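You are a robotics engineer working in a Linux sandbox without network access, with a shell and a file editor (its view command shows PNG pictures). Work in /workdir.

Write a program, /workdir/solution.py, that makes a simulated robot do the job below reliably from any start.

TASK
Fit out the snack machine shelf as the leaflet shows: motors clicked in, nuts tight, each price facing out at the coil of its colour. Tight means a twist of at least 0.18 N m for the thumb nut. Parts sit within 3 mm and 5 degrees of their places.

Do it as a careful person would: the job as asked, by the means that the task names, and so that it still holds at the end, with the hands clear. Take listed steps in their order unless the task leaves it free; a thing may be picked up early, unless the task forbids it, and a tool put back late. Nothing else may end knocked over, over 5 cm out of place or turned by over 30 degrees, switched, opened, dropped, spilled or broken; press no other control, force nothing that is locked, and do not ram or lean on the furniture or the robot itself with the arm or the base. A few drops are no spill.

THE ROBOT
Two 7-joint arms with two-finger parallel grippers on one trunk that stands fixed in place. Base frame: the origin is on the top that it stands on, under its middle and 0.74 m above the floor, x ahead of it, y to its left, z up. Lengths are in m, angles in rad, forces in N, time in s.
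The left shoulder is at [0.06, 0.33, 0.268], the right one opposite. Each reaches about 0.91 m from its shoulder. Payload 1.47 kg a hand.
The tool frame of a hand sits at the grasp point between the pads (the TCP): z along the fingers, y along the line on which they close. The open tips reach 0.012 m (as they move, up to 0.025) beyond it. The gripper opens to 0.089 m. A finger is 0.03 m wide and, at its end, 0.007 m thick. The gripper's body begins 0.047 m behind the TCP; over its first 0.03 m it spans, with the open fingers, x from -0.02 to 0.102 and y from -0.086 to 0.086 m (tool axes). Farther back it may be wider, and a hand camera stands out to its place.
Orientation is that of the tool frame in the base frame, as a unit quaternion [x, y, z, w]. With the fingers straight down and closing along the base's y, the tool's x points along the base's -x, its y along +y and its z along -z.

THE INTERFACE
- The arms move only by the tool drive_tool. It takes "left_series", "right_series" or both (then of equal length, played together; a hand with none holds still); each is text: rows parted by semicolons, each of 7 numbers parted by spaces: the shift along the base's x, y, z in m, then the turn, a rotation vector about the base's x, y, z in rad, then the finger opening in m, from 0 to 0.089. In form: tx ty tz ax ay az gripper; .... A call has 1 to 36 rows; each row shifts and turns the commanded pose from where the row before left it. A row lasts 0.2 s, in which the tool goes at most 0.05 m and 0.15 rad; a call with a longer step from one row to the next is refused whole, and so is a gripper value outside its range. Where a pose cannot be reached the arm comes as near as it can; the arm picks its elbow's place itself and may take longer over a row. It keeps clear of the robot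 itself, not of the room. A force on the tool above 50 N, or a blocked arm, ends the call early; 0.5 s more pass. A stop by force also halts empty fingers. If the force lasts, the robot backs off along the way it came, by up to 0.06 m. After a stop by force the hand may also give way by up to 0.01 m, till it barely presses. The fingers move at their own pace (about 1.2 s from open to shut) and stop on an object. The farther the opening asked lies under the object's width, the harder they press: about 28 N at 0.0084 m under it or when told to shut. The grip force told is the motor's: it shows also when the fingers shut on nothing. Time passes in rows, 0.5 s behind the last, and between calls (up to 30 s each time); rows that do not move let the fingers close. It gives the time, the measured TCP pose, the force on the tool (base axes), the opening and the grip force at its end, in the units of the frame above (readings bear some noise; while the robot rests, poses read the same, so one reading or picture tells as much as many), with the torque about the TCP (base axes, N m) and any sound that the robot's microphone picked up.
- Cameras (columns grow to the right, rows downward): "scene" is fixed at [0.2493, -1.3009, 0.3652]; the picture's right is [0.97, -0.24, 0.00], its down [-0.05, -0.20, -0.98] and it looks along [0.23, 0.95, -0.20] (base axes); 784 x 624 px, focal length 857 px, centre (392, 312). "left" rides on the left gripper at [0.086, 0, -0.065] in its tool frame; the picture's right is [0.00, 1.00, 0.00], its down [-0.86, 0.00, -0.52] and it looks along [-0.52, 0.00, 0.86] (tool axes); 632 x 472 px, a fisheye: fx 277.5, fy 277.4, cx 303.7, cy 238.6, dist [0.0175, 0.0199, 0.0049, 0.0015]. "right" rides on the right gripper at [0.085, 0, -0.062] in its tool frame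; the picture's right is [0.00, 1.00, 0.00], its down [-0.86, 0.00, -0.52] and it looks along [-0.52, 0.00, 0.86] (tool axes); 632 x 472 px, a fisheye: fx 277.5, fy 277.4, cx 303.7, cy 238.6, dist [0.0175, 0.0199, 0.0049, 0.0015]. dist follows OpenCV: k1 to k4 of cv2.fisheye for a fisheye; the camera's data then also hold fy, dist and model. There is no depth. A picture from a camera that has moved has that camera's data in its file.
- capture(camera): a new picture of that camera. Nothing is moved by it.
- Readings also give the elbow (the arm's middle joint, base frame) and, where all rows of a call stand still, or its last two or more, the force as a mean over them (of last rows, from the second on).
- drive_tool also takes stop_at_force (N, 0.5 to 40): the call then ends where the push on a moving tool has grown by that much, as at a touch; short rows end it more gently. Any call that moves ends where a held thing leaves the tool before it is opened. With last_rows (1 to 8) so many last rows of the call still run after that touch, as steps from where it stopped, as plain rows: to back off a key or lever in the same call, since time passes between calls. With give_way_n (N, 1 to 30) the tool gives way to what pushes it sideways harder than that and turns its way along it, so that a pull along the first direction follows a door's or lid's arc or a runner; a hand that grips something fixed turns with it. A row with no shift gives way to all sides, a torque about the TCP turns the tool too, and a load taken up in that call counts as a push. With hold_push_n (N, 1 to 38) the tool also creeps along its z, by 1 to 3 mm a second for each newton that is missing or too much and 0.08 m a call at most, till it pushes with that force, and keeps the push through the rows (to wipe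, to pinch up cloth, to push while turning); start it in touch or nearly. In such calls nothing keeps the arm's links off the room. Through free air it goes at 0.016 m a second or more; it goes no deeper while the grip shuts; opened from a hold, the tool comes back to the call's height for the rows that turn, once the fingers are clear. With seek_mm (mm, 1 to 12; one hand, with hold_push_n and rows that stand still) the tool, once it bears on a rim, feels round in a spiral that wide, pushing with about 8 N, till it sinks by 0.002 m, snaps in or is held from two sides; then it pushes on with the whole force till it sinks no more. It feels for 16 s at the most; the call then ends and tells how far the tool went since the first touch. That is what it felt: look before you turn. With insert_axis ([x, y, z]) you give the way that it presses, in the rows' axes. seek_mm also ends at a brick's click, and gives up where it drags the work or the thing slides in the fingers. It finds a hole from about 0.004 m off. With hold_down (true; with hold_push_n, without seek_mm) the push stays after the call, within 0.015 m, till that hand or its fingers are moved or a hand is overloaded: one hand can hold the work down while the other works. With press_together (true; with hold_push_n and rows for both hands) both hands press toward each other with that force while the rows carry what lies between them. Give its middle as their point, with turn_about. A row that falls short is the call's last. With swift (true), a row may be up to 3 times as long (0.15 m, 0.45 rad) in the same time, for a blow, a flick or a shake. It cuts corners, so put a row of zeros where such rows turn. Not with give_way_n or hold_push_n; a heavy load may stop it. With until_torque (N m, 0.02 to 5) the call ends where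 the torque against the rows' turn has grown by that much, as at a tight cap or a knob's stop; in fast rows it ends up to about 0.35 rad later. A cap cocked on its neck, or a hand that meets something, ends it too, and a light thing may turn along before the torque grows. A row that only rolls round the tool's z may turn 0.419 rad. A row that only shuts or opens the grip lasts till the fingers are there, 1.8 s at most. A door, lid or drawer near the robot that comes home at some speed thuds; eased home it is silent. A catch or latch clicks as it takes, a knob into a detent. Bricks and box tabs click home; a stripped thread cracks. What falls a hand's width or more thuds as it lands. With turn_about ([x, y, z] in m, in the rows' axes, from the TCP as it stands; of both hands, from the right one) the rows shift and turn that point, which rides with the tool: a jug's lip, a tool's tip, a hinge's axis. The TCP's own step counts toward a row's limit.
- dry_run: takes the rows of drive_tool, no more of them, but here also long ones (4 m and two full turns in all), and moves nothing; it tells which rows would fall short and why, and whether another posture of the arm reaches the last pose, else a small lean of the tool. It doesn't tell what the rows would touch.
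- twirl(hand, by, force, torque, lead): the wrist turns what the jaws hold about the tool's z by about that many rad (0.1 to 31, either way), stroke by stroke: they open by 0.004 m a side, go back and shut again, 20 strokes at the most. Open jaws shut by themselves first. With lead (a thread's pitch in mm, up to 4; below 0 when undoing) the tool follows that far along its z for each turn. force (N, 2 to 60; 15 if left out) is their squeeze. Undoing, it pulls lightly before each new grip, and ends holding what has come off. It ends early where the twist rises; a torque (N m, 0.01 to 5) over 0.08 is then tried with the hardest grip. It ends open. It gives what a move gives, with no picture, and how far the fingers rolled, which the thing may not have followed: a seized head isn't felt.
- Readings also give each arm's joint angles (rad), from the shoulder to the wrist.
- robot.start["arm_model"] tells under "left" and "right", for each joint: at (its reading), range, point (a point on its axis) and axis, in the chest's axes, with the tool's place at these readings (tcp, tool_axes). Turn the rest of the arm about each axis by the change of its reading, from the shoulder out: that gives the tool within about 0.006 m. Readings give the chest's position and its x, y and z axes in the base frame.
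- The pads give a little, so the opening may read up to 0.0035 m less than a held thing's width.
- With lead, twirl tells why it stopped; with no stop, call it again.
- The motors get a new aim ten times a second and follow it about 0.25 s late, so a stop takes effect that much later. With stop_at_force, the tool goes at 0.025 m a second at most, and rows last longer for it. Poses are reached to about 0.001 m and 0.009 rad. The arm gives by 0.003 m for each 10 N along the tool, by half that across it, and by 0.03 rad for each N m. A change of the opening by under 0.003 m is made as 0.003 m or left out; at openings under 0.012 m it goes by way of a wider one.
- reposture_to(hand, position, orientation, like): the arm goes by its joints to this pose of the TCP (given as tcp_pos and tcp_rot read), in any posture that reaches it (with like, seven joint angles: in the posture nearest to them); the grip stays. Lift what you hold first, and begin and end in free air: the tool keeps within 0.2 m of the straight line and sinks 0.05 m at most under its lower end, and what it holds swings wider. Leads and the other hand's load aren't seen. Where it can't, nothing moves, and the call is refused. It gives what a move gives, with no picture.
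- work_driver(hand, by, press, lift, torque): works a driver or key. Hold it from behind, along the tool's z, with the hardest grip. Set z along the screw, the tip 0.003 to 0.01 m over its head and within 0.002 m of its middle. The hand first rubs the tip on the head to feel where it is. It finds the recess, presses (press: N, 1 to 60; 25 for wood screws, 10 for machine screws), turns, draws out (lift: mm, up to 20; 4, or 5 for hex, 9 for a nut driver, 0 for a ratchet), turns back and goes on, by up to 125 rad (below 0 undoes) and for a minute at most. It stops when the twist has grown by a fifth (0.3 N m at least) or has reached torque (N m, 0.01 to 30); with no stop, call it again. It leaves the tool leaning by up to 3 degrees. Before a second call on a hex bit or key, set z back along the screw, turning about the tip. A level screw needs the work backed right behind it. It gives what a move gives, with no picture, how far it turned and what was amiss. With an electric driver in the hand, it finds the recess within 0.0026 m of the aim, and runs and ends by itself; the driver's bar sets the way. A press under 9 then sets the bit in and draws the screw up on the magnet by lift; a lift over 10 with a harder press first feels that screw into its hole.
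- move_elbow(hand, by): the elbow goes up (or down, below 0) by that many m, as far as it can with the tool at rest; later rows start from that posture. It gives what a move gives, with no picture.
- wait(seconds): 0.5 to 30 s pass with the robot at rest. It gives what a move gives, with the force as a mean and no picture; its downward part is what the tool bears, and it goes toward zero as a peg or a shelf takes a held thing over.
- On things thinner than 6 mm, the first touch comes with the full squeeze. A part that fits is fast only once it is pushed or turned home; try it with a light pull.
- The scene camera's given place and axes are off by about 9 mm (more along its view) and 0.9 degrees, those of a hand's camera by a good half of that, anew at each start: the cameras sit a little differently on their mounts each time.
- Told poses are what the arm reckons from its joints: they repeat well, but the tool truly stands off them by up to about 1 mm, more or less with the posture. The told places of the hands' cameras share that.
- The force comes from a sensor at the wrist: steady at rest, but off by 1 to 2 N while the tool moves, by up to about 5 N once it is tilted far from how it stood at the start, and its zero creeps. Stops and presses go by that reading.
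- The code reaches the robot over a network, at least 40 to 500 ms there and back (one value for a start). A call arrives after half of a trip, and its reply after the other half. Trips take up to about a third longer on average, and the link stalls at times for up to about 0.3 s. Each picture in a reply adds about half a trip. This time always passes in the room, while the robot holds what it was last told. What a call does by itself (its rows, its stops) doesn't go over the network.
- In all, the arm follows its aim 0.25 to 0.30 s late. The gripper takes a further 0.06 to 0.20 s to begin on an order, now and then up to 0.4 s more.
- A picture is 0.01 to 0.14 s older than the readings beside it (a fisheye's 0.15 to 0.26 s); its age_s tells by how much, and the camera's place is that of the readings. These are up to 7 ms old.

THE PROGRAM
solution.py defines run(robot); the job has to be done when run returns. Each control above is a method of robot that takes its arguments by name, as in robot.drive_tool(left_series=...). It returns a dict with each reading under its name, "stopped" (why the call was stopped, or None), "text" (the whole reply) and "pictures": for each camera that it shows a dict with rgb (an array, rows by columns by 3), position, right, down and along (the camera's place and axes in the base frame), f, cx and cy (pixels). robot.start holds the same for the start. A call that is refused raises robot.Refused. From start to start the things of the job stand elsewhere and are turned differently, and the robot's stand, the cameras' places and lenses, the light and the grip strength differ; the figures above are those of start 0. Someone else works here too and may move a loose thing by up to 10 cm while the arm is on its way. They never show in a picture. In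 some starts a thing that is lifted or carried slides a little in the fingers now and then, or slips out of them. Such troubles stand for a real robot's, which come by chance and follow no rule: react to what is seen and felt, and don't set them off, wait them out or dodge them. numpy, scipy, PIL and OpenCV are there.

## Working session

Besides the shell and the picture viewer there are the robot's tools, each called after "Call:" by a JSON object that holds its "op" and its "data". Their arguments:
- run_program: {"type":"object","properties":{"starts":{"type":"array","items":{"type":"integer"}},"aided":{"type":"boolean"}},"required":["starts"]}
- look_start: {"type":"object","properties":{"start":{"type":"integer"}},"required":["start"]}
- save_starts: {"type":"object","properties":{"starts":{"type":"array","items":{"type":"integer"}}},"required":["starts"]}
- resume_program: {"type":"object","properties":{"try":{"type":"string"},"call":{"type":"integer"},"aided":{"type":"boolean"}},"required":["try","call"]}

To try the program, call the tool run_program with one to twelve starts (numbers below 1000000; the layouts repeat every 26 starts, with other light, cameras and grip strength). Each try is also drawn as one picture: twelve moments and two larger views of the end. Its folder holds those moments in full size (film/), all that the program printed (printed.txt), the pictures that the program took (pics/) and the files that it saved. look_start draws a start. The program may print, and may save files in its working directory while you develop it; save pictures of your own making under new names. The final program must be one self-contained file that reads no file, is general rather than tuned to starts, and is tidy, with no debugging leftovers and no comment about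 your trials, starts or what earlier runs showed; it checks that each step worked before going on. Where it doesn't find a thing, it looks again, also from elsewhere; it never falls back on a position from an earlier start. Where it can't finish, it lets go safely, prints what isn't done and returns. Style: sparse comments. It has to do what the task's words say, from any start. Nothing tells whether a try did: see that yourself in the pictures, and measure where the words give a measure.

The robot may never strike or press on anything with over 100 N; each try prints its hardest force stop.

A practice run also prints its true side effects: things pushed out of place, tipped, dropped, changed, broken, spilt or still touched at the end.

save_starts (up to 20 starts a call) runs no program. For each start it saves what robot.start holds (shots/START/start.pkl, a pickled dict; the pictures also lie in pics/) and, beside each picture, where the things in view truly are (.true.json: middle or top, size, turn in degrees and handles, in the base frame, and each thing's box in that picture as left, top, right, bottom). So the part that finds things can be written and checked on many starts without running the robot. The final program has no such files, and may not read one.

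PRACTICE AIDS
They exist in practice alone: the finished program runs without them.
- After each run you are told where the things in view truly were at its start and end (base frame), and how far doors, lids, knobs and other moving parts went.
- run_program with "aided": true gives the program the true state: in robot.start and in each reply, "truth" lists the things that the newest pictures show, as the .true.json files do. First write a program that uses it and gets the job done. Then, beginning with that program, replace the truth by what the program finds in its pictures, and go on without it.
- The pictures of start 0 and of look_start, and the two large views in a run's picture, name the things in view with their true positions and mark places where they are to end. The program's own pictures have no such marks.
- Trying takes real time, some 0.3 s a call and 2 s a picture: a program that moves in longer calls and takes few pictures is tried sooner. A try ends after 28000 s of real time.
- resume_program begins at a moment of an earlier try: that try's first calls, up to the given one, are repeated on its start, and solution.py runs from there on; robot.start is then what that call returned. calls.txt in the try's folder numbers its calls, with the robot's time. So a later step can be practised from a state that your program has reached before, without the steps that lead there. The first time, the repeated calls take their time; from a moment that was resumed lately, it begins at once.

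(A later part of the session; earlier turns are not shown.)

```bash
cd /workdir && cat src/h_cell.py
```

```text
# ---------------------------------------------------------------- keeping track of the table

SURVEY = (('right', 0.36, -0.56, -38, 0.2, 0.089), ('left', 0.42, -0.02, -45, 0.5, 0.089),
          ('left', 0.16, -0.05, -75, 0.1, 0.089), ('left', 0.39, 0.12, -30, 0.1, 0.03), ('left', 0.3, 0.19, -40, -0.15, 0.089),
          ('right', 0.55, -0.52, -15, 0.5, 0.06), ('right', 0.53, -0.24, 10, 0.5, 0.03), ('right', 0.37, -0.12, 35, 0.2, 0.089))
SURVEY_HEIGHT, OVER_LEAFLET, OVER_PARTS = 0.32, 0.27, 0.075
TOUCH_UP = np.array([0.002, 0.002, 1e-5, 1e-4, 1e-4, 0.03])
STEADY = np.array([0.0003, 0.0005, 0.0003, 0.002, 0.002, 0.002])
SLIDING = np.array([0.004, 0.0006, 0.004, 0.005, 0.12, 0.005])
ASKEW = np.array([0.003, 0.003, 0.002, 0.03, 0.03, 0.03])


def plausible(thing):
    return (thing is not None and thing.edge_share > 0.42 and thing.extent > 40
            and (thing.kind.colour == GREY or thing.colour_share > 0.05))


def certain(thing):
    return plausible(thing) and thing.edge_share > 0.5 and thing.lead > max(30, 0.04 * thing.merit)


def clearly_better(new, old):
    return new if new.merit > old.merit + 0.02 * abs(old.merit) + 5 else old


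def misfit(kind, pose, seated):
    """How far a part is shifted and turned from its seat."""
    points = [(0, 0, 0), kind.shape.middle]
    angle = min(norm(untwist(inv(seated @ twin) @ pose)[3:]) for twin in kind.twins)
    return norm(carry(pose, points) - carry(seated, points)).max(), tilt(pose, seated) if kind is NUT else angle


def tilt(A, B):
    return np.arccos(np.clip(A[2, :3] @ B[2, :3], -1, 1))


def walls_round(sides):
    """The walls stand close behind the table and a little way off its ends."""
    facing = sides[:, :2] @ min(sides[sides[:, 0] > 0.5], key=lambda side: side[2])[:2]
    return (sides + np.where(facing > 0.7, 0.025, 0.12)[:, None] * Z)[facing > -0.7]


class Table:
    """The arms, what they have seen, and where things are taken to be."""

    def __init__(self, robot):
        self.robot, self.state = robot, dict(robot.start)
        self.arms = {name: Arm(robot, self.state, name) for name in ('left', 'right')}
        self.things = [Thing(MAST, np.eye(4))] + [arm.column for arm in self.arms.values()]
        self.parts, self.stands, self.views, self.shelf, self.stocked = [], [], [], None, False
        self.sides = self.walls = np.zeros((0, 3))
        self.floor = OVER_LEAFLET

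    def other(self, arm):
        return next(a for a in self.arms.values() if a is not arm)

    def known(self, but=None):
        return [t for t in self.things if not t.lost and t is not but]

    def around(self, arm, but=None, idle_arm=True, hold=None):
        """The other arm counts as it stands, or in a planned hold, or not at all."""
        other = self.other(arm)
        clouds = [t.cloud for t in self.known(but) if t.arm is not arm and t is not arm.column]
        q = hold.q if hold else other.joints if idle_arm else None
        if q is not None:
            clouds += [other.cloud(q), (hold or other).hand.cloud]
        floor = max(self.floor, OVER_PARTS * any(t.lost for t in self.parts))
        return Surroundings(np.vstack(clouds), arm.column.cloud, floor, self.walls, other.posts(q))

    def go(self, arm, goal, jaw=None):
        q, cost = arm.postures([goal])
        if cost[0] == np.inf:
            raise Snag('out of reach')
        arm.travel(self.around(arm), goal, q[0], jaw)

    def make_way(self, arm, postures):
        """Folds the other arm away from where this one is about to go."""
        other, stops = self.other(arm), np.array([arm.joints, *postures])
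        joints = np.vstack([np.linspace(a, b, 7) for a, b in zip(stops, stops[1:])])
        sweep = np.vstack([arm.cloud(q) for q in joints])
        tree, wrists = cKDTree(np.vstack([sweep, sweep + 0.08 * Z])), cKDTree(arm.links(joints)[:, -3:].reshape(-1, 3))

        def crowding(q):
            berth = wrists.query(other.posts(q)[11:])[0].min()
            return np.exp(-tree.query(other.cloud(q))[0] / 0.025).sum() + np.exp((BERTH[1] - berth) / 0.02)

        now = crowding(other.joints)
        if now < 0.3 or other.load:
            return
        around, parks = self.around(other), []
        for T, q, strain in self.parks(other):
            cost = crowding(q) + 0.05 * (strain + np.abs(q - other.joints).sum())
            if cost < now - 0.1 and around.hand_gap(T, 0.089) > 0.02:
                parks.append((cost, T, q))
        for _, T, q in sorted(parks, key=lambda park: park[0])[:25]:
            if other.way(around, T, q, 0.089):
                return other.travel(around, T, q)

    def parks(self, arm):
        """Poses high up near the arm's own shoulder, with their joint angles and strain."""
        poses = [hanging((*(arm.chain.shoulder[:2] + radius * ring(1, 1, phase=angle / 2 / np.pi)[0]), height), angle + side)
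                 for radius, height in ((0.26, 0.33), (0.2, 0.42), (0.32, 0.44))
                 for angle in np.radians(range(-165, 180, 15)) for side in (-1.3, 0, 1.3)]
        room = Surroundings(np.zeros((1, 3)), np.zeros((1, 3)), 0.0, self.walls, None)
        return [(T, q, strain) for T, q, strain in zip(poses, *arm.postures(poses))
                if strain < np.inf and room.links_gap(arm.links(q))[0] > 0.008]

    def snap(self, arm):
        arm.call('wait', seconds=0.5)
        picture = self.robot.capture(camera=arm.name)['pictures'][arm.name]
        arm.camera = arm.camera or Camera(picture)
        view = View(arm.camera, picture, arm, self.other(arm).hand)
        floor = ground(view)
        develop(view, (view.scenery(self.known())[0] == 9) & within(self.sides, floor) & (norm(floor - (0.35, -0.2)) < 0.6))
        self.views = self.views[-17:] + [view]
        return view

    def look(self, point, distance=0.2, facing=np.zeros(3), arm=None, jaw=0.089, square=0.0):
        """Takes a picture of a point from a new side: if it can, from the one that facing points to or from behind."""
        seen = [unit(point - v.pose[:3, 3]) * min(1, 1.4 * distance / norm(point - v.pose[:3, 3]))
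                for v in self.views if arm in (None, v.arm)]
        busy = [a for a in self.arms.values() if a.load]
        screens = [(t.kind.shape, inv(t.pose)) for t in self.known() + [a.hand for a in busy] if t.arm is None]
        poses, merits = [], []
        for yaw, lean in itertools.product(np.arange(16) * np.pi / 8, (0.3, -0.05, -0.35, -0.65)[:3 + (norm(facing[:2]) > 0.8)]):
            T = hanging((0, 0, 0), yaw, lean)
            eye = T @ MOUNT @ turn(X, 0.15)
            ray = eye[:3, 2]
            if abs(ray @ facing) < square:
                continue
            poses.append(moved(T, point - ray * distance - eye[:3, 3]))
            hidden = any(shape.hides(carry(back, point - ray * distance), carry(back, [point - 0.06 * ray]))[0] for shape, back in screens)
            merits.append(max(-8 * ray @ facing, 6 * ray @ facing) - 10 * hidden
                          - sum(5 * (d @ d) * np.exp(-norm(unit(d) - ray) ** 2 / 0.3) for d in seen))
        options, arounds = [], {}
        for a in [arm] if arm else [a for a in self.arms.values() if not a.load]:
            arounds[a] = self.around(a, idle_arm=bool(busy))
            joints, costs = a.postures(poses, arounds[a])
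            costs += 0.15 * np.abs(joints - a.joints).max(1) + 2 * norm(a.aim[:3, 3] - point) - merits
            usable = (costs < np.inf) & (arounds[a].berth(a.links(joints)) > BERTH[1])
            options += [(costs[i], a, poses[i], joints[i]) for i in np.flatnonzero(usable)]
        options = [option for option in options if arounds[option[1]].hand_gap(option[2], 0.089) > (0.025 if busy else 0.015)]
        for _, a, T, q in sorted(options, key=lambda option: option[0])[:8]:
            if a.way(arounds[a], T, q, 0.089):
                self.make_way(a, [q])
                if a.way(self.around(a), T, q, 0.089):
                    a.travel(self.around(a), T, q, jaw)
                    return self.snap(a)
        if distance > 0.45:
            raise Snag('no place to look from')
        return self.look(point, distance + 0.05, facing, arm, jaw, square)

    def blind_spot(self, near):
        """The place on the table that has been seen worst, favouring those near a point."""
        grid = np.dstack(np.meshgrid(*(np.arange(a, b, 0.03) for a, b in zip(*WORK_AREA)), 0.03))
        reach = np.min([norm(grid[..., :2] - arm.chain.shoulder[:2]) for arm in self.arms.values()], axis=0)
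        need = within(self.sides, grid, 0.03) * (reach < 0.85) / (1 if near is None else 1 + (norm(grid - near) / 0.07) ** 3)
        for view in self.views:
            P = carry(inv(view.pose), grid)
            cells = view.camera.cells(view.camera.project(P))
            shown = 0.3 * ~view.camera.rim[cells] + 0.7 * (norm(P) < view.scenery(self.known())[0][cells])
            need = need * np.exp(-2 * shown * np.minimum(0.3 / norm(P), 1) ** 3)
        return grid.reshape(-1, 3)[cv2.GaussianBlur(need, (0, 0), 1.5).argmax()]

    def search(self, thing, near):
        kind, search = thing.kind, Search(self.views, self.known(), self.sides, wary=self.stocked and thing.kind is DIVIDER)
        perched = [shift(0, 0, PERCH[kind] * MM)] if kind in PERCH else []
        if not self.stocked:
            return search.lying(kind, perched + kind.rests[len(perched):])
        found = search.lying(kind, perched + kind.rests, near, self.shelf)
        if thing.haunts:
            haunting = search.best(kind, thing.haunts * 10, 2 * TOUCH_UP, LYING)
            found = haunting if not found or haunting.merit > found.merit - 0.1 * abs(found.merit) else found
        tumbled = search.tumbled(kind, near, found)
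        return tumbled if tumbled and (not found or tumbled.merit > found.merit + 0.15 * abs(found.merit) + 15) else found

    def locate(self, thing, near=None, looks=9):
        """Finds a lost thing, looking again from other sides until it is sure of it."""
        kind = thing.kind
        for attempt in range(looks + 1):
            found = self.search(thing, near if attempt < 6 else None) if self.views else None
            if certain(found) and self.views[1:] or plausible(found) and attempt >= 3 or kind is LEAFLET and found and found.merit > 2000:
                thing.pose, thing.lost, thing.tilted = found.pose, False, found.tilted
                return
            if attempt == looks:
                raise Snag(f'cannot find the {kind.name}')
            if plausible(found) or found and found.edge_share > 0.3 and attempt % 2:
                self.look(found.middle, 0.15 + 0.5 * kind.shape.radius, found.pose[:3, np.ptp(kind.bounds, axis=1).argmin()])
            else:
                self.look(self.blind_spot(near), 0.22)

    def follow_stands(self):
        """Touches up the poses of the rack and the holder, which a falling part may have pushed."""
        for stand in self.stands:
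            views = [view for view in self.views[-4:] if norm(stand.middle - view.pose[:3, 3]) < 0.33]
            if views:
                search = Search(views, self.known(stand), self.sides)
                starts = [t.pose @ turn(Z, half) @ shift(*-place) for t in self.parts if t.kind in PERCH and t.seat is None
                          and tilt(t.pose, stand.pose) < 0.1 and (t.kind is DIVIDER) == (stand.kind is RACK)
                          for place in SLOTS[stand.kind] for half in (0, np.pi)]
                starts = [planar(*T[:2, 3], heading(T)) for T in [stand.pose] * 20 + starts]
                found = search.near(stand.kind, starts, np.array([0.008, 0.008, 0, 0, 0, 0.08]), LYING)
                if found.edge_share > 0.35:
                    stand.pose = clearly_better(found, search.judge(stand.kind, stand.pose, TOUCH_UP / 3)).pose

    def lose(self, thing, *views):
        thing.lost, thing.seat, thing.checked, self.views = True, None, False, list(views)

    def refit(self, thing, view):
        """Touches up the pose of a thing at rest from one view; tells whether it is still about there."""
        spread = TOUCH_UP + thing.tilted * np.array([0, 0, 0.001, 0.02, 0.02, 0])
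        search = Search([view], self.known(thing), self.sides)
        found = search.near(thing.kind, [thing.pose], spread, spread / 5)
        if thing.kind in (COVER, *TAGS.values()):
            found = search.slide(found, found.pose[:3, 0], (-7.5, 7.5), spread / 5)
        if plausible(found):
            thing.pose = found.pose
        return plausible(found)

    def audit(self, view, but=None):
        """Marks the loose parts as lost that are not where this view should show them."""
        for thing in self.parts:
            if thing is not but and thing.seat is None and thing.arm is None and not thing.lost \
                    and norm(thing.middle - view.pose[:3, 3]) < 0.3:
                found = Search([view], self.known(thing), self.sides).judge(thing.kind, thing.pose, TOUCH_UP / 3)
                if found.extent > 150 and found.edge_share < 0.25:
                    self.lose(thing, view)

    def gauge_load(self, view, side=None):
        """Measures how the held part sits in the fingers. Its own hand's camera sees a thin part edge on."""
        arm, thing = view.arm, view.arm.load
        kind, down = thing.kind, -arm.pose[2, :3]
        search = Search([view, side] if side else [view], self.known(thing), self.sides, arm)
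        kept = search.judge(kind, thing.pose, STEADY)
        if side or kind not in (DIVIDER, NUT):
            kept = clearly_better(search.slide(kept, down, (-1.5, 12), STEADY), kept)
        if side or kind not in (*THIN, NUT):
            spread = SLIDING + (kind in COILS.values()) * np.array([0, 0, 0, 0.04, 0, 0.03])
            starts = [kept.pose] * 3 + [moved(thing.pose, sag * down) for sag in np.linspace(0, 0.009, 10)]
            found = search.near(kind, starts, spread, np.maximum(spread / 6, STEADY))
            kept = clearly_better(search.slide(found, X, (-4.5, 4.5), np.maximum(spread / 6, STEADY)), kept)
        thing.pose = kept.pose

    def side_view(self, arm):
        """What the other arm sees of this one's load, if it can get there."""
        thing, self.views = arm.load, []
        try:
            view = self.look(carry(thing.placed, thing.kind.shape.middle), 0.18 + 0.3 * thing.kind.shape.radius,
                             arm.pose[:3, 1], square=0.42)
        except Snag as snag:
            print(f'No side view: {snag}')
            view = None
        else:
            self.line_up(view)
        self.make_way(arm, [arm.joints])
        return view

    def line_up(self, view):
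        fit([sight(self.shelf, view, self.known())], {}, (4, 3, 2, 1.5), [view])

    def gauge_shelf(self, view):
        """Touches up the pose of the shelf, and with it those of the parts in it."""
        for slack in (0, 0.005, 0.03):
            if slack:
                others = [t for t in self.known(self.shelf) if t.seat is None]
                self.shelf.pose = Search([view], others, self.sides).near(
                    SHELF, [self.shelf.pose] * 60, np.array([slack, slack, 0, 0, 0, 5 * slack]), TOUCH_UP).pose
                self.seat_parts()
            sighting = sight(self.shelf, view, self.known())
            fit([sighting], {self.shelf: TOUCH_UP / 3}, (4, 3, 2, 1.5), [view])
            self.seat_parts()
            borne, length = sighting.support()
            if borne > 0.33 * length:
                return
        self.lose(self.shelf, view)
        raise Snag('the shelf has moved')

    def follow_shelf(self):
        seated = [t for t in self.parts if t.seat is not None]
        for attempt in range(4):
            self.look(self.shelf.pose[:3, 3], 0.28)
            found = Search(self.views, [t for t in self.known() if t not in seated], self.sides).near(
                SHELF, [self.shelf.pose] * 200, np.array([0.05, 0.05, 0, 0, 0, 0.2]), LYING)
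            if attempt and found.edge_share > 0.3:
                self.shelf.pose, self.shelf.lost = found.pose, False
                return self.gauge_shelf(self.views[-1])
        raise Snag('cannot find the shelf')

    def seat_parts(self):
        for thing in self.parts:
            if thing.seat is not None:
                thing.pose = self.shelf.pose @ thing.seat

    def inspect(self, thing):
        """Measures where a fitted part is, from the present views."""
        kind, search = thing.kind, Search(self.views, self.known(thing), self.sides)
        if kind not in THIN:
            return search.near(kind, [thing.pose] * 5, ASKEW, ASKEW / 4)
        found = search.best(kind, [thing.pose] * 5, ASKEW, ASKEW / 4)
        return search.slide(found, found.pose[:3, int(kind is DIVIDER)], (-6, 6), ASKEW / 4)

    def verify(self, thing, view=None):
        """Checks from up to three sides that a fitted part sits in its seat; if not, it counts as loose again."""
        kind, self.views = thing.kind, [view] if view and thing.kind not in THIN else []
        facing = {DIVIDER: X, **dict.fromkeys(TAGS.values(), -Y)}.get(kind, np.zeros(3))
        for count in (1, 2, 3):
            if len(self.views) < count:
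                self.look(thing.middle, 0.16 + 0.4 * kind.shape.radius, thing.pose[:3, :3] @ facing)
            (self.gauge_shelf if count == 1 else self.line_up)(self.views[-1])
            found = self.inspect(thing)
            off, angle = misfit(kind, found.pose, thing.pose)
            if plausible(found) and off < 0.0022 + 0.0003 * min(thing.refits, 2) and (angle < 0.06 or kind is NUT):
                thing.checked = True
                return
        thing.refits += 1
        if plausible(found):
            thing.seat, thing.pose, thing.tilted = None, found.pose, True
        else:
            self.lose(thing, *self.views)
        raise Snag('it is not in its seat')

    def add(self, kind, pose=None):
        thing = Thing(kind, np.eye(4) if pose is None else pose)
        if pose is None:
            self.locate(thing)
        self.things.append(thing)
        return thing

    def calibrate(self, reaches, views=()):
        """Fits the shelf and the cameras' mounts together; tells how much of the shelf's edges then shows."""
        sightings = [sight(self.shelf, view, self.known()) for view in self.views]
        fit(sightings + [finger_sighting(view) for view in self.views], {self.shelf: LYING}, reaches, views,
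            [arm.camera for arm in self.arms.values()])
        borne, length = np.sum([s.support() for s in sightings], axis=0)
        return borne / (length + 1)

    def survey(self):
        for arm in self.arms.values():
            arm.glide(moved(arm.aim, (0, 0, max(SURVEY_HEIGHT - arm.aim[2, 3], 0))))
        for name, x, y, yaw, lean, jaw in SURVEY:
            self.go(self.arms[name], hanging((x, y, SURVEY_HEIGHT), np.radians(yaw), lean), jaw)
            self.snap(self.arms[name])

    def find_shelf(self):
        for attempt in range(4):
            for arm in self.arms.values():
                centre_on_fingers(arm.camera, [view for view in self.views if view.arm is arm])
            self.sides = table_sides(self.views, np.array([arm.chain.shoulder[:2] for arm in self.arms.values()]))
            self.walls = walls_round(self.sides)
            self.shelf = Search(self.views, self.known(), self.sides).lying(SHELF, SHELF.rests)
            if self.shelf and self.calibrate((6, 5, 4, 3, 2)) > 0.42:
                break
            self.look(self.shelf.middle if self.shelf and attempt % 2 == 0 else self.blind_spot(None), 0.4)
        else:
            raise Snag('cannot find the shelf')
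        self.things.append(self.shelf)
        self.add(LEAFLET)
        self.floor = OVER_PARTS
        for name, jaw in itertools.product(('right', 'left'), (0.089, 0.045, 0.014)):
            self.look(self.shelf.pose[:3, 3], 0.23, Z, self.arms[name], jaw)
        self.calibrate((4, 3, 2, 1.5, 1.5), self.views)
        for arm in self.arms.values():
            arm.camera.doubt = 0.0015

    def take_stock(self):
        self.parts = [self.add(kind) for kind in (*COILS.values(), MOTOR, MOTOR, MOTOR, *TAGS.values(), COVER, NUT, NUT)]
        tags = [t for t in self.parts if t.kind in TAGS.values()]
        holder = self.add(HOLDER, planar(*np.median([t.middle[:2] for t in tags], axis=0), heading(tags[0].pose)))
        rack = self.add(FULL_RACK)
        rack.kind, self.stands = RACK, [rack, holder]
        self.parts += [self.add(DIVIDER, rack.pose @ shift(*place)) for place in SLOTS[RACK]]
        for view in self.views:
            view.layers.clear()
        self.stocked, self.floor = True, 0.0
```

```bash
cd /workdir && cat src/i_plan.py src/k_job.py
```

```text
# ---------------------------------------------------------------- choosing how to move a part

HANDS_APART = 0.004
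MEETING_PLACES = list(itertools.product((0.25, 0.34, 0.43), (-0.08, 0.02), (0.17, 0.25)))


class Hold:
    """An arm on a part in one pose: the grasp, the joint angles, the opening that clears it and what all that costs."""

    def __init__(self, arm, grasp, pose, q, cost):
        self.arm, self.grasp, self.pose, self.q, self.cost = arm, grasp, pose, q, cost
        self.gape = self.back = self.lift = self.pick = self.reached = self.onward = None
        self.home, self.topples = self, False

    @property
    def tool(self):
        return self.pose @ self.grasp.pose

    @property
    def hand(self):
        return Thing(hand_kind(round(self.grasp.width / MM)), self.tool)

    @property
    def poised(self):
        return self.tool @ shift(0, 0, -self.back)

    @property
    def hover(self):
        return moved(self.tool, self.lift * Z)


def holds(arm, pairs, around):
    """Those pairs of a grasp and a part's pose that the arm reaches from above, the handiest first."""
    pairs = [(grasp, pose, cost) for grasp, pose, cost in pairs if (pose[2, :3] @ grasp.pose[:3, 2]) < -0.35]
    if not pairs:
        return []
    tools = np.array([pose @ grasp.pose for grasp, pose, _ in pairs])
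    joints, strains = arm.postures(tools, around)
    found = [Hold(arm, grasp, pose, q, cost + strain + 3 * (1 + T[2, 2]))
             for (grasp, pose, cost), T, q, strain in zip(pairs, tools, joints, strains) if strain < np.inf]
    return sorted(found, key=lambda hold: hold.cost)


def workable(hold, kind, around):
    """Whether the hand has room there and on its way in and out; sets the opening and adds what a tight fit costs."""
    arm, T, grasp = hold.arm, hold.tool, hold.grasp
    berth = around.berth(arm.links(hold.q))[0]
    if around.hand_gap(T, grasp.width, 0.001) < 0.0003 or berth < BERTH[0]:
        return False
    hold.cost += 12 * np.exp((BERTH[0] - berth) / 0.02)
    own = carry(inv(grasp.pose), kind.shape.cloud).T
    ways = [T, moved(T, 0.015 * Z)] + [T @ shift(0, 0, -back) for back in (0.012, 0.03, 0.055)]
    room, hold.gape = max((round(min(boxes_gap(hand_boxes(gape), own, 0.008), *(around.hand_gap(W, gape, 0.008) for W in ways)), 5),
                           gape) for gape in grasp.gapes)
    if room < 0.0007:
        return False
    backs = np.array([0.085, 0.065, 0.045])
    tools = np.array([T @ shift(0, 0, -back) for back in backs])
    joints, found = arm.chain.settle(tools, np.tile(hold.q, (3, 1)))
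    found &= (around.links_gap(arm.links(joints)) > 0.005) & [around.hand_gap(W, 0.05, 0.007) > 0.006 for W in tools]
    extra = np.maximum(arm.strain(joints) - arm.strain(hold.q[None]), 0) + 6 * (joints[:, 5] * hold.q[5] < 0) + (0, 1, 2)
    extra[~found] = np.inf
    hold.back, hold.cost = backs[extra.argmin()], hold.cost + 6 * np.exp(-room / 0.002) + extra.min()
    return hold.cost < np.inf


@functools.lru_cache(None)
def room_between(giving, taking):
    """The gap between two hands on one part, provided that both can point downward."""
    giver = carry(inv(taking.pose) @ giving.pose, hand_kind(round(giving.width / MM)).shape.cloud)
    return boxes_gap(hand_boxes(taking.gapes[-1]), giver.T, 0.02) * (abs(giving.pose[:3, 2] @ taking.pose[:3, 2]) < 0.7)


def first_workable(options, kind, arounds, count, tries=120):
    found = (hold for hold in options[:tries] if workable(hold, kind, arounds[hold.arm]))
    return sorted(itertools.islice(found, count), key=lambda hold: hold.cost)


class Planner:
    """Plans for one part, with everything else where it is now."""

    def __init__(self, table, thing):
        self.table, self.thing, self.kind = table, thing, thing.kind
        self.arounds = {arm: table.around(arm, thing, idle_arm=False) for arm in table.arms.values()}

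    def picks(self, pose, grasps, count):
        return [hold for arm, around in self.arounds.items() for hold in first_workable(
            holds(arm, [(g, pose, g.cost + self.thing.failures.get((arm, g), 0)) for g in grasps], around), self.kind, self.arounds, count)]

    def puts(self, choices):
        """Holds for putting down, from pairs of a pick and a target with its extra cost."""
        found = []
        for arm, around in self.arounds.items():
            pairs = [(pick.grasp, target, pick.cost + extra) for pick, target, extra in choices if pick.arm is arm]
            found += holds(arm, pairs, around)
        picks = {(pick.arm, pick.grasp): pick for pick, _, _ in choices}
        for put in found:
            put.pick = picks[put.arm, put.grasp]
            put.cost += 0.25 * np.abs(put.q - put.pick.q).max() + 3 * norm(put.tool[:3, 3] - put.pick.tool[:3, 3])
        return sorted(found, key=lambda hold: hold.cost)

    def portable(self, put):
        """Whether there is a way from the pick to a clear place just above the put; sets how high that is."""
        arm, around, pick = put.arm, self.arounds[put.arm], put.pick
        put.lift = next((lift for lift in np.arange(0.012, 0.12, 0.004)
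                         if around.load_gap(moved(put.pose, lift * Z), self.kind) > 0.006), 0.12) + 0.012
        q = arm.nearby(put.hover, put.q)
        return q is not None and bool(arm.route(around, pick.tool, pick.q, put.hover, q, pick.grasp.width,
                                                (self.kind, inv(pick.grasp.pose)))) and self.reachable(pick)

    def reachable(self, pick):
        if pick.pose is self.thing.pose and pick.reached is None:
            q = pick.arm.nearby(pick.poised, pick.q)
            around = self.table.around(pick.arm, idle_arm=False)
            pick.reached = q is not None and bool(pick.arm.way(around, pick.poised, q, 0.089))
        return pick.reached is not False

    def in_place(self):
        """A hold on a part that is to stay where it is."""
        picks = sorted(self.picks(self.thing.pose, [g for g in self.kind.grasps if g.firm], 6), key=lambda hold: hold.cost)
        pick = next(filter(self.reachable, picks), None)
        if pick:
            pick.pick, pick.lift = pick, 0.0
        return pick

    def direct(self, pose, seat, count=4):
        """The best way to take the part from a pose straight to its seat, if there is one."""
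        picks = self.picks(pose, [g for g in self.kind.grasps if g.firm], 4 * count)
        puts = self.puts([(pick, seat @ twin, 0) for pick in picks for twin in self.kind.twins])
        return next(filter(self.portable, first_workable(puts, self.kind, self.arounds, 2 * count)), None)

    def seatings(self, arm, seat, count):
        """The handiest holds in which an arm puts the part in its seat."""
        pairs = [(g, seat @ twin, g.cost + self.thing.failures.get((arm, g), 0))
                 for g in self.kind.grasps if g.firm for twin in self.kind.twins[:2]]
        return first_workable(holds(arm, pairs, self.arounds[arm]), self.kind, self.arounds, count)

    def spots(self, near, seat, count):
        """Free places on the table, each as the level pose of the part's middle, and how awkward they are."""
        random, table = np.random.default_rng(int(10 * sum(self.thing.failures.values()))), self.table
        points = np.c_[near[:2] + random.normal(size=(4000, 2)) * random.choice((0.06, 0.15, 0.35), (4000, 1)), np.zeros(4000)]
        clutter = np.vstack([t.cloud for t in table.known(self.thing)])
        room = cKDTree(clutter[clutter[:, 2] < 0.15, :2]).query(points[:, :2])[0] - self.kind.shape.radius
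        reach = {arm: norm(points[:, :2] - arm.chain.shoulder[:2]) for arm in self.arounds}
        costs = {arm: min((put.cost for put in self.seatings(arm, seat, 3)), default=30) for arm in self.arounds}
        odd = np.min([((reach[arm] - 0.48) / 0.17) ** 4 + np.exp((0.25 - reach[table.other(arm)]) / 0.02) + cost
                      for arm, cost in costs.items()], axis=0) - min(costs.values())
        free = np.flatnonzero((room > 0.012) & (odd < 5) & within(table.sides, points, self.kind.shape.radius + 0.05))[:count]
        return [(planar(*points[i, :2], random.uniform(0, 2 * np.pi)), 3 * np.exp(-room[i] / 0.025) + odd[i]) for i in free]

    def useful(self, pose, seat):
        """The grasps that take the part from a pose to its seat, to a rest that is tilted less or to the other hand."""
        better = [rest for rest in self.kind.rests if tilt(rest, seat) < tilt(pose, seat) - 0.2]
        takers = [g for g in self.kind.grasps if g.firm and self.kind in (*THIN, COVER)]
        return [g for g in self.kind.grasps if self.clears_table(g, pose)
                and (g.firm or any(self.clears_table(g, rest) for rest in better)
                     or any(room_between(g, taker) >= HANDS_APART for taker in takers))]

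    def rest(self, pose, seat, worst):
        """The best way to put the part on the table, less than worst off its seated tilt, to take it on from there."""
        rests = [centred(self.kind.shape, rest) for rest in self.kind.rests if tilt(rest, seat) < worst]
        grasps = [g for g in self.kind.grasps if any(self.clears_table(g, rest) for rest in rests)]
        picks = self.picks(pose, grasps, 12)
        ways = [(pick, rest, 8 * tilt(rest, seat)) for pick in picks for rest in rests if self.clears_table(pick.grasp, rest)]
        ways = sorted(ways, key=lambda way: way[0].cost + way[2] + 3 * (1 + way[1][2, :3] @ way[0].grasp.pose[:3, 2]))[:10]
        spots = self.spots(pose[:3, 3], seat, 1800 // len(ways)) if ways else []
        puts = self.puts([(pick, spot @ rest, odd + off) for pick, rest, off in ways for spot, odd in spots])
        best, checked = None, 0
        for put in puts[:300]:
            if checked > 25 or best and put.cost > best.cost - 3:
                break
            if workable(put, self.kind, self.arounds[put.arm]):
                checked += 1
                onward = self.direct(put.pose, seat, 1) if tilt(put.pose, seat) < 0.1 else min(
                    self.picks(put.pose, self.useful(put.pose, seat), 1), key=lambda hold: hold.cost, default=None)
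                if onward and (not best or put.cost + onward.cost < best.cost) and self.portable(put):
                    best, put.cost = put, put.cost + onward.cost
        return best

    def topple(self, pose, seat):
        """A way to take the part anyhow and lean it on a free place, where it will fall over."""
        shape, spots = self.kind.shape, self.spots(pose[:3, 3], seat, 80)
        puts = self.puts([(pick, spot @ rest, odd) for pick in self.picks(pose, self.kind.grasps, 4) for side in (-0.6, 0.6)
                          for rest in [centred(shape, resting(shape, pick.grasp.pose[:3, :3] @ (0, side, 1)))] for spot, odd in spots])
        put = next(filter(self.portable, first_workable(puts, self.kind, self.arounds, 12)), None)
        if put:
            put.topples = True
        return put

    def meetings(self, pick, put):
        """Pairs of holds in mid-air, where the arm of the pick holds the part out to that of the put."""
        room, giving, taking = room_between(pick.grasp, put.grasp), pick.grasp.pose[:3, 2], put.grasp.pose[:3, 2]
        if room < HANDS_APART:
            return []
        across = unit(put.arm.chain.shoulder - pick.arm.chain.shoulder)
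        level = frame(Rotation.align_vectors([-Z, across], [unit(giving + taking), unit(giving - taking)])[0].as_matrix())
        poses = [shift(*place) @ turn(Z, yaw) @ level @ shift(*-self.kind.shape.middle) for place in MEETING_PLACES for yaw in (-0.6, 0, 0.6)]
        gives, takes = ({id(hold.pose): hold for hold in holds(arm, [(grasp, pose, cost) for pose in poses], self.arounds[arm])}
                        for arm, grasp, cost in ((pick.arm, pick.grasp, pick.cost), (put.arm, put.grasp, put.cost + 6 * np.exp(-room / 0.006))))
        return [(gives[key], takes[key], pick, put) for key in gives if key in takes]

    def handover(self, pose, seat):
        """The best way to hold the part out to the other arm, which takes it onward to its seat."""
        puts = {arm: self.seatings(self.table.other(arm), seat, 14) for arm in self.arounds}
        options = [option for pick in self.picks(pose, self.kind.grasps, 8) for put in puts[pick.arm] for option in self.meetings(pick, put)]
        upright = centred(self.kind.shape, self.kind.rests[0])
        for give, take, pick, put in sorted(options, key=lambda option: option[0].cost + option[1].cost)[:80]:
            give.pick, give.onward, put.pick = pick, put, take
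            if all(workable(a, self.kind, self.table.around(a.arm, self.thing, hold=b)) for a, b in ((take, give), (give, take))) \
                    and self.portable(give) and self.portable(put):
                homes = self.puts([(take, spot @ upright, odd) for spot, odd in self.spots(take.pose[:3, 3], seat, 300)])
                take.home = next(iter(first_workable(homes, self.kind, self.arounds, 3)), None)
                if take.home:
                    return give
        return None

    @staticmethod
    def clears_table(grasp, rest):
        T = rest @ grasp.pose
        return T[2, 2] < -0.35 and all(carry(T, corners_of(hand_boxes(opening)))[:, 2].min() > 0.0003
                                       for opening in (grasp.width, grasp.gapes[-1]))

    def next_move(self, seat):
        """A hold to put the part with, its pick beside it, and whether that puts it in its seat."""
        pose = self.thing.pose
        direct, off = self.direct(pose, seat), tilt(pose, seat)
        if direct and direct.cost < 14:
            return direct, True
        rest = self.rest(pose, seat, max(off - 0.2, 0.1))
        if direct and (not rest or direct.cost < rest.cost + 3):
            return direct, True
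        return (rest or self.handover(pose, seat) or self.rest(pose, seat, off + 0.2) or self.rest(pose, seat, np.inf)
                or self.topple(pose, seat)), False


# ---------------------------------------------------------------- the job

STEPS = [(kind, shift(*np.array(place) * MM)) for kind, place in (
    *((DIVIDER, (x, -19.3, FLOOR)) for x in (-36, 36)),
    *((MOTOR, (x, 105.7, FLOOR)) for x in LANES.values()),
    *((COILS[colour], (x, 64, 6)) for colour, x in LANES.items()),
    (COVER, (0, STUD_Y, POST_TOP)),
    *((NUT, (x, STUD_Y, 67)) for x in (-36, 36)),
    *((TAGS[colour], (x, POCKET_Y, 9.5)) for colour, x in LANES.items()))]


class Job:
    def __init__(self, robot):
        self.table, self.errands = Table(robot), []

    def pending(self):
        return [(kind, seat) for kind, seat in STEPS
                if not any(t.checked and np.array_equal(t.seat, seat) for t in self.table.parts)]

    def find_lost(self):
        if self.table.shelf.lost:
            self.table.follow_shelf()
        for thing in self.table.parts:
            if thing.lost:
                self.table.locate(thing, thing.middle)
                self.table.follow_stands()

    def plan(self, kind, seat):
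        """The next errand toward a seat, and whether it ends there."""
        seated = self.table.shelf.pose @ seat
        loose = [t for t in self.table.parts if t.kind is kind and t.seat is None]
        for thing in sorted(loose, key=lambda t: tilt(t.pose, seated) + norm(t.middle - seated[:3, 3]) + 0.1 * sum(t.failures.values())):
            planner, (off, angle) = Planner(self.table, thing), misfit(kind, thing.pose, seated)
            stays = angle < 0.2 and (kind is NUT and off < 0.0078 or kind is MOTOR and off < 0.004 and sum(thing.failures.values()) < 4)
            put, final = (planner.in_place(), True) if stays else planner.next_move(seated)
            if put:
                return Errand(self.table, thing, put), final
        for thing in loose:
            thing.failures[None] = thing.failures.get(None, 0) + 0.1
            self.table.lose(thing)
        raise Snag('no way to take it')

    def attempt(self, kind, seat):
        table = self.table
        self.recover()
        self.find_lost()
        for thing in [t for t in table.parts if t.kind is kind and not t.checked]:
            off, angle = misfit(kind, thing.pose, table.shelf.pose @ seat)
            if thing.seat is not None or kind not in (MOTOR, NUT) and off < 0.002 and angle < 0.05:
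                thing.seat, thing.pose = seat, table.shelf.pose @ seat
                return table.verify(thing)
        errand, final = self.plan(kind, seat)
        self.errands = [errand]
        errand.size_up()
        errand.take()
        if final:
            return errand.fit(seat)
        errand.bring()
        if not errand.put.onward:
            return errand.set_down()
        taker = Errand(table, errand.thing, errand.put.onward)
        self.errands.append(taker)
        taker.take_over(errand)
        taker.fit(seat)

    def recover(self):
        for errand in self.errands:
            if errand.arm.load:
                errand.give_up()

    def prepare(self):
        self.table.survey()
        self.table.find_shelf()
        self.table.take_stock()

    def work(self):
        tries = {}
        while self.pending():
            kind, seat = self.pending()[0]
            tries[id(seat)] = tries.get(id(seat), 0) + 1
            if tries[id(seat)] > 14:
                raise Snag(f'the {kind.name} cannot be fitted')
            try:
                self.attempt(kind, seat)
            except Snag as snag:
                print(f'{kind.name}: {snag}')

    def stand_clear(self):
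        for _ in range(5):
            try:
                self.recover()
                for arm in self.table.arms.values():
                    if arm.aim[2, 3] < 0.17:
                        arm.glide(moved(arm.aim, (0.2 - arm.aim[2, 3]) * Z))
                return
            except Snag as snag:
                print(f'Standing clear: {snag}')


def run(robot):
    job = Job(robot)
    try:
        job.prepare()
        job.work()
    except Snag as snag:
        print(f'Stopped: {snag}')
    job.stand_clear()
    left = [kind.name for kind, _ in job.pending()]
    print('Not done: ' + ', '.join(left) if left else 'All parts are fitted.')
```

```bash
cd /workdir && cat src/j_act.py
```

```text
# ---------------------------------------------------------------- handling a part

PUSH = {DIVIDER: 8, MOTOR: 5, COVER: 8, NUT: 3, **{kind: 4 for kind in COILS.values()}, **{kind: 12 for kind in TAGS.values()}}


class Errand:
    """One arm takes a part and puts it down again, on the table or in its seat."""

    def __init__(self, table, thing, put):
        self.table, self.thing, self.kind, self.arm, self.put, self.pick = table, thing, thing.kind, put.arm, put, put.pick
        self.anchored, self.returns = put is put.pick, 0
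        self.patience = 1 if thing.kind in (*THIN, NUT) else 2
        self.slack = 0.004 if thing.kind is MOTOR else 0.0023

    def blame(self, penalty):
        key = self.arm, self.pick.grasp
        self.thing.failures[key] = self.thing.failures.get(key, 0) + penalty

    def size_up(self):
        """Goes to the part and checks that it and its neighbours are still where they were."""
        table, thing, arm, pick = self.table, self.thing, self.arm, self.pick
        self.blame(1.5)
        table.make_way(arm, [pick.q, self.put.q])
        arm.travel(table.around(arm), pick.poised, arm.nearby(pick.poised, pick.q), max(pick.gape, 0.05))
        self.blame(-1.5)
        view = table.snap(arm)
        if not table.refit(thing, view):
            table.lose(thing, view)
        table.audit(view, thing)
        if any(t.lost for t in table.parts) or apart(self.kind, thing.pose, pick.pose) > 0.006:
            raise Snag('something has moved')
        pick.pose = thing.pose

    def holding(self):
        width = self.pick.grasp.width
        return max(0.5 * width, width - 0.004) < self.arm.read('opening') < width + 0.003

    def grip(self):
        """Closes the fingers on the part; if they miss it, backs off. Tells whether they have it."""
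        arm, pick = self.arm, self.pick
        arm.set_jaw(pick.gape)
        if arm.close_in(pick.tool, pick.tool[:3, 2], 0.02, 5) < 0.0025:
            arm.set_jaw(0.0)
            if self.holding():
                return True
        self.blame(2)
        arm.set_jaw(max(pick.gape, min(arm.read('opening') + 0.006, 0.089)))
        arm.glide(pick.poised, 0.015)
        return False

    def take(self):
        table, thing, arm, pick = self.table, self.thing, self.arm, self.pick
        thing.haunts, arm.sounds = [thing.pose, self.put.pose], ''
        if not self.grip():
            table.lose(thing)
            raise Snag('the grasp missed')
        off = untwist(inv(arm.pose) @ pick.tool) * (1, 0, 1, 0, 1, 0)
        thing.pose, thing.arm, thing.tilted, arm.load = twist(off) @ inv(pick.grasp.pose), arm, False, thing
        if not self.anchored and arm.feel([moved(arm.aim, 0.012 * Z)], 14):
            self.blame(4)
            self.anchored = True
            raise Snag('it is stuck')

    def take_over(self, giver):
        """Takes the part out of the other hand."""
        table, thing, arm, pick = self.table, self.thing, self.arm, self.pick
        table.gauge_load(table.snap(giver.arm))
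        giver.arm.glide(pick.pose @ inv(thing.pose), 0.015)
        giver.blame(1)
        self.blame(1)
        arm.travel(table.around(arm), pick.poised, arm.nearby(pick.poised, pick.q), pick.gape)
        if not (giver.holding() and self.grip()):
            raise Snag('the handover missed')
        thing.pose, thing.arm, giver.arm.load, arm.load = inv(pick.grasp.pose), arm, None, thing
        thing.haunts, self.patience = thing.haunts[:1] + [self.put.pose], 0
        giver.withdraw()
        table.make_way(arm, [self.put.q])

    def bring(self):
        arm, put = self.arm, self.put
        self.blame(1)
        arm.travel(self.table.around(arm), put.hover, arm.nearby(put.hover, put.q))
        self.blame(-1)

    def let_go(self, pose):
        self.thing.pose, self.thing.arm, self.arm.load = pose, None, None
        self.withdraw()

    def withdraw(self):
        arm = self.arm
        arm.set_jaw(max(self.put.gape, min(arm.read('opening'), 0.089)))
        arm.follow(between(arm.aim, arm.aim @ shift(0, 0, -0.015), 0.005)
                   + between(arm.aim @ shift(0, 0, -0.015), arm.aim @ shift(0, 0, -self.put.back), 0.02))
        arm.set_jaw(max(self.put.gape, 0.05))

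    def lower(self, seat, push, thorough):
        """Lowers the part into a seat or, with none, onto its rest. Gives the tool's goal and how far short it caught."""
        table, arm, put = self.table, self.arm, self.put
        side = table.side_view(arm) if thorough else None
        view, target = table.snap(arm), put.pose
        if not self.holding():
            raise Snag('it has slipped out')
        table.gauge_load(view, side)
        if seat is not None:
            table.gauge_shelf(view)
            target = min((table.shelf.pose @ seat @ twin for twin in self.kind.twins), key=lambda T: norm(untwist(inv(T) @ put.pose)[3:]))
        goal = target @ inv(self.thing.pose) @ inv(twist(view.error))
        arm.glide(moved(goal, put.lift * Z), 0.015)
        short = arm.close_in(goal, -Z, min(self.kind.rise, put.lift - 0.012), push, 0.003)
        for _ in range(2):
            aside = (arm.pose - goal)[:3, 3] * (1, 1, 0)
            if short > self.slack and 0.0006 < norm(aside) < 0.003:
                beside = moved(arm.aim, 0.0007 * unit(aside))
                arm.feel([beside, moved(beside, -(short + 0.003) * Z)], push, 0.002)
                short = (arm.pose - goal)[2, 3]
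        return goal, short

    def back_up(self, goal):
        self.arm.glide(moved(self.arm.aim, ((goal - self.arm.aim)[2, 3] + self.put.lift) * Z), 0.01)

    def set_down(self):
        for attempt in range(3):
            goal, short = self.lower(None, 3, attempt > 0)
            if short < 0.003 or attempt == 2:
                break
            self.back_up(goal)
        self.thing.haunts.append(self.put.pose)
        if short >= 0.003 or self.put.topples:
            self.table.lose(self.thing)
        self.let_go(self.put.pose)

    def give_up(self):
        """Frees the hand: takes the part back to where it came from, unless it has fallen or has to stay."""
        table, thing, arm, pick = self.table, self.thing, self.arm, self.pick
        arm.call('wait', seconds=1.0)
        self.returns += 1
        if self.anchored or self.returns > 3:
            if not self.anchored:
                arm.feel([moved(arm.aim, -thing.cloud[:, 2].min() * Z)], 3)
            table.lose(thing)
            self.let_go(thing.placed)
        elif arm.read('opening') < max(0.5 * pick.grasp.width, pick.grasp.width - 0.006):
            thing.pose, thing.arm, arm.load = thing.placed, None, None
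            table.lose(thing)
            arm.drive([moved(arm.aim, 0.01 * Z), moved(arm.aim, 0.03 * Z)], pick.gape)
        else:
            self.put, pick.home.lift = pick.home, self.kind.rise + 0.02
            self.bring()
            self.set_down()

    def fit(self, seat):
        table, thing = self.table, self.thing
        if not self.anchored:
            self.bring()
            self.insert(moved(seat, 0.006 * Z) if self.kind is NUT else seat)
        elif self.kind is MOTOR and not self.click():
            self.blame(4)
            raise Snag('it does not click')
        if self.kind is NUT:
            self.tighten(table.shelf.pose @ seat)
        thing.seat, thing.checked = seat, self.kind is MOTOR or self.put is self.pick
        self.let_go(table.shelf.pose @ seat)
        if not thing.checked:
            table.verify(thing, None if self.kind in THIN else table.snap(self.arm))

    def insert(self, seat):
        arm, kind = self.arm, self.kind
        for attempt in range(5):
            goal, short = self.lower(seat, PUSH[kind], attempt >= self.patience)
            if short > self.slack and attempt >= {MOTOR: 0, COVER: 1, NUT: 1}.get(kind, 2):
                arm.drive([arm.aim] * 5, hold_push_n=10, seek_mm=2 if kind in COILS.values() else 4, insert_axis=[0, 0, -1])
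                short = (arm.pose - goal)[2, 3]
                if self.slack < short < 0.5 * kind.rise:
                    arm.feel([moved(arm.aim, -(short + 0.002) * Z)], PUSH[kind], 0.002)
                    short = (arm.pose - goal)[2, 3]
            if short <= self.slack and (kind is not MOTOR or self.click()):
                return
            self.back_up(goal)
        self.blame(4)
        raise Snag('it does not go in')

    def click(self):
        arm = self.arm
        for force in (20, 32, 40):
            if 'snap' not in arm.sounds:
                arm.feel([moved(arm.aim, -force * 0.0006 * Z)], force, 0.002)
                arm.drive(between(arm.aim, moved(arm.aim, max((arm.pose - arm.aim)[2, 3], 0) * Z), 0.004))
        self.anchored |= 'snap' in arm.sounds
        return 'snap' in arm.sounds

    def tighten(self, seated):
        """Turns the nut down a few strokes at a time, setting the hand back on the stud's axis in between."""
        arm, self.anchored = self.arm, True
        self.thing.haunts = [moved(seated, rise * Z) for rise in (0, 0.003, 0.006)]
        home = np.r_[arm.pose[:2, 3], seated[2, 3] + 0.008 + tip(self.pick.grasp.width)]
        for _ in range(8):
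            stopped = arm.call('twirl', hand=arm.name, by=9, force=20, torque=0.25, lead=1.0) or ''
            arm.catch_up(True)
            if 'torque asked' in stopped:
                return
            if arm.read('opening') < 0.028:
                break
            arm.jaw = min(float(arm.read('opening')), 0.039)
            arm.feel([hanging(home, heading(arm.pose))], 8, 0.002)
        raise Snag('the nut does not get tight')
```

```bash
cd /workdir && cat dev/ck.py 2>/dev/null || ls dev; cat dev/sum.sh; cat dev/mk.sh; cat dev/build.sh; ls runs/022_start39 | head -50; awk '$1>=60 && $1<=130' runs/022_start39/log.txt | grep -v "snap \(left\|right\)" | cut -c1-220 | head -70
```

```text
import glob
for f in sorted(glob.glob('/workdir/src/[a-y]_*.py')): exec(compile(open(f).read(),f,'exec'))
exec(compile(open('/workdir/dev/z_dev.py').read(),'z_dev','exec'))
exec(open('/workdir/dev/lib.py').read().split("np.set_printoptions",1)[1].split('\n',1)[1])
DEV['echo']=True
def ck(run,pat,i=0,views=True):
    f=sorted(glob.glob(f'/workdir/runs/{run}/ck{pat}*.pkl'))[i]; d=load_ck(f,None,views); DEV['truth']=d['truth']; return d['job']
#!/bin/bash
# compact per-run summary
for r in "$@"; do echo -n "$(basename $r): "; awk '/ATTEMPT/{k=substr($6,1,3); if($8!="")k=substr($6,1,1)"tag"; else if($7=="coil")k=substr($6,1,1)"coil"; if($5!=n){printf " |%s",k; n=$5}} /PLAN/{printf " %s", ($0~/final/)?"F":"r"} /lower short/{ if($6>2.3) printf " %s",$6 } /SIDE/{printf " S"} /seek_mm/{printf " k"} /inspect/{printf "i"} /SNAG/{printf " [%s:%s %s %s@%s]",$6,$(NF-2),$(NF-1),$NF,$1} /END/{print " END",$2,$3,$8}' n=-1 $r/log.txt; done
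#!/bin/bash
cd /workdir; cat src/[a-y]_*.py dev/z_dev.py > solution.py
[ -n "$1" ] && echo "RESUME = '/workdir/$1'" >> solution.py
python3 -m py_compile solution.py
#!/bin/bash
cd /workdir; cat "$@" > solution.py; python3 -m py_compile solution.py
calls.txt
ck0008_snap.pkl
ck0013_snap.pkl
ck0017_snap.pkl
ck0022_snap.pkl
ck0025_snap.pkl
ck0029_snap.pkl
ck0033_snap.pkl
ck0037_snap.pkl
ck0044_snap.pkl
ck0048_snap.pkl
ck0053_snap.pkl
ck0062_snap.pkl
ck0067_snap.pkl
ck0073_snap.pkl
ck0073_try00.pkl
ck0086_snap.pkl
ck0095_try00.pkl
ck0097_try00.pkl
ck0098_end.pkl
film
film.png
log.txt
model.pkl
pics
printed.txt
solution.py
v0008.pkl
v0013.pkl
v0017.pkl
v0022.pkl
v0025.pkl
v0029.pkl
v0033.pkl
v0037.pkl
v0044.pkl
v0048.pkl
v0053.pkl
v0062.pkl
v0067.pkl
v0073.pkl
v0086.pkl
60 t92 c13   . drive l 2r  [343.5, -136.0, 137.3] F [0.1, 0.6, 0.1] op 88.6   
63 t95 c13   . repos l 1r  [338.0, -105.9, 143.4] F [-0.1, 1.1, -0.4] op 88.6   
64 t97 c13   . repos l 1r  [274.8, -67.1, 137.5] F [0.3, 0.8, 0.4] op 88.6   
65 t99 c13   . drive l 2r  [274.9, -67.4, 137.8] F [0.3, 0.7, 0.2] op 44.8   
68 t102 c14   . repos r 1r  [368.4, -412.8, 440.1] F [0.2, -0.1, -0.4] op 14.0   
69 t105 c14   . drive r 2r  [369.3, -412.9, 440.0] F [0.0, 0.1, -0.4] op 14.0   
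70 t107 c14   . repos l 1r  [285.9, -124.5, 137.7] F [0.2, 0.8, -0.1] op 44.8   
71 t109 c14   . drive l 2r  [286.0, -124.5, 137.9] F [0.2, 0.9, -0.2] op 14.0   
73 t112 c15 calibrate 0.66 ERR [1.0, 1.0, -1.0] yaw-0 tilt 0/0 [[-0.8, 0.2, 4.5, 2.4, 8.3, -0.9], [0.7, -0.2, -0.8, 4.2, 3.9, -7.3]]
73 t112 c20 search red coil m3012 l1083 e0.67 c0.53 x6597  ERR [0.0, 1.0, -1.0] yaw-0 tilt 0/0
73 t112 c24 search yellow coil m2772 l918 e0.67 c0.66 x6019  ERR [1.0, 1.0, -1.0] yaw-0 tilt 0/0
73 t112 c30 search green coil m5674 l1327 e0.64 c0.72 x11392  ERR [0.0, 0.0, -1.0] yaw0 tilt 0/0
73 t112 c33 search motor m4366 l1151 e0.51 c0.77 x4023  ERR [0.0, -0.0, -1.0] yaw-1 tilt 90/90
73 t112 c36 search motor m2394 l1020 e0.55 c0.72 x2599  ERR [-0.0, 1.0, -1.0] yaw1 tilt 90/90
73 t112 c38 search motor m1371 l493 e0.59 c0.59 x1974  ERR [0.0, 1.0, -1.0] yaw-0 tilt 90/90
73 t112 c40 search red price tag m753 l241 e0.62 c0.33 x1583  ERR [1.0, 1.0, -0.0] yaw0 tilt 0/0
73 t112 c42 search yellow price tag m339 l35 e0.59 c0.33 x713  ERR [1.0, 1.0, -0.0] yaw-0 tilt 0/0
73 t112 c44 search green price tag m471 l162 e0.59 c0.43 x832  ERR [0.0, 0.0, -0.0] yaw-0 tilt 0/0
73 t112 c46 search cover m5725 l5725 e0.77 c0.65 x5770  ERR [-0.0, 0.0, -1.0] yaw-0 tilt 0/0
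73 t112 c47 search thumb nut m459 l129 e0.73 c0.37 x613  ERR [0.0, 1.0, -0.0] yaw-128 tilt 0/0
73 t112 c48 search thumb nut m315 l93 e0.72 c0.32 x433  ERR [1.0, 1.0, -0.0] yaw-37 tilt 0/0
73 t112 c52 search rack of dividers m1753 l356 e0.64 c0.19 x3538  [-67.0, 172.4, 0.0] r[0.0, -0.0, -10.5]
73 t112 c52 ATTEMPT 0 divider
73 t112 c55 PLAN divider final pick left g25 c2.8 gape24 back85 put left g25 c4.8 gape24 back85 lift52 
74 t112 c56   . repos r 1r  [301.7, -235.6, 471.3] F [-0.5, 0.1, -0.7] op 14.0   
75 t144 c56   . repos r 1r  [165.1, -166.4, 492.8] F [-0.4, 0.0, -0.2] op 14.0   
76 t146 c56   . repos r 1r  [65.7, -133.7, 470.0] F [-0.5, 0.3, -0.3] op 14.0   
77 t147 c56   . repos r 1r  [-36.5, -156.7, 445.3] F [-0.6, 0.2, 0.0] op 14.0   
78 t149 c56   . repos r 1r  [-113.4, -230.2, 420.2] F [-0.5, 0.5, -0.2] op 14.0   
79 t150 c56   . drive r 2r  [-113.1, -229.8, 420.2] F [-0.5, 0.5, -0.3] op 14.0   
80 t151 c57   . repos l 1r  [195.9, 8.8, 274.9] F [0.2, 1.0, 0.3] op 14.0   
81 t154 c57   . repos l 1r  [87.1, 161.4, 319.0] F [0.0, 0.6, 0.2] op 14.0   
82 t156 c57   . repos l 1r  [-6.1, 173.3, 289.8] F [0.2, 0.9, 0.1] op 14.0   
83 t157 c57   . repos l 1r  [-45.6, 168.1, 147.9] F [0.0, 0.0, 0.3] op 14.0   
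84 t159 c57   . drive l 2r  [-45.3, 168.0, 147.8] F [0.2, 0.4, 0.3] op 50.0   
86 t162 c58 refit True divider [0.0, -0.0, -0.4] [-0.1 -0.  -0. ] ERR [0.0, 0.0, 0.0] yaw0 tilt 0/0
87 t162 c58   . drive l 1r  [-45.3, 168.0, 147.8] F [0.3, 0.5, 0.2] op 24.1   
88 t164 c58   . drive l 16r {'stop_at_force': 5} [-43.2, 183.4, 88.8] F [-0.1, 0.6, 0.4] op 24.1   
89 t168 c58   . drive l 13r {'stop_at_force': 5} [-41.5, 189.7, 66.0] F [0.3, 0.6, 0.5] op 24.1   
90 t171 c58   . drive l 1r  [-41.4, 189.9, 65.7] F [0.4, 0.6, 0.2] op 3.8   
91 t172 c58   . drive l 3r {'stop_at_force': 14} [-41.3, 189.6, 77.9] F [0.1, 0.7, -0.5] op 3.8   
91 t174 c58 FORCED DROP divider
92 t174 c58   . drive l 2r  [-41.5, 189.6, 138.7] F [0.2, 0.6, -0.3] op 3.8   
93 t175 c58   . drive l 3r  [21.8, 143.3, 138.1] F [0.2, 0.9, -0.4] op 3.8   
94 t176 c58   . drive l 1r  [21.8, 143.5, 138.0] F [0.3, 0.9, 0.1] op 39.9   
95 t178 c58   . drive l 1r  [21.8, 143.5, 138.0] F [0.3, 0.8, 0.0] op 0.0   
95 t179 c58 SNAG in fit dropped
95 t179 c58 ATTEMPT 0 divider
96 t181 c58 LOSE divider
97 t181 c58   . drive l 2r  [21.0, 143.9, 168.6] F [-0.1, 1.0, 0.1] op 24.1   
97 t182 c60 SNAG in look no place to look from
97 t182 c60 ATTEMPT 0 divider
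97 t182 c63 SNAG in look no place to look from
97 t182 c63 ATTEMPT 0 divider
97 t182 c65 SNAG in look no place to look from
97 t182 c65 ATTEMPT 0 divider
97 t182 c68 SNAG in look no place to look from
97 t182 c68 ATTEMPT 0 divider
97 t182 c71 SNAG in look no place to look from
97 t182 c71 ATTEMPT 0 divider
97 t182 c73 SNAG in look no place to look from
97 t182 c73 ATTEMPT 0 divider
97 t182 c76 SNAG in look no place to look from
97 t182 c76 ATTEMPT 0 divider
97 t182 c79 SNAG in look no place to look from
97 t182 c79 ATTEMPT 0 divider
97 t182 c82 SNAG in look no place to look from
97 t182 c82 ATTEMPT 0 divider
97 t182 c84 SNAG in look no place to look from
97 t182 c84 ATTEMPT 0 divider
```

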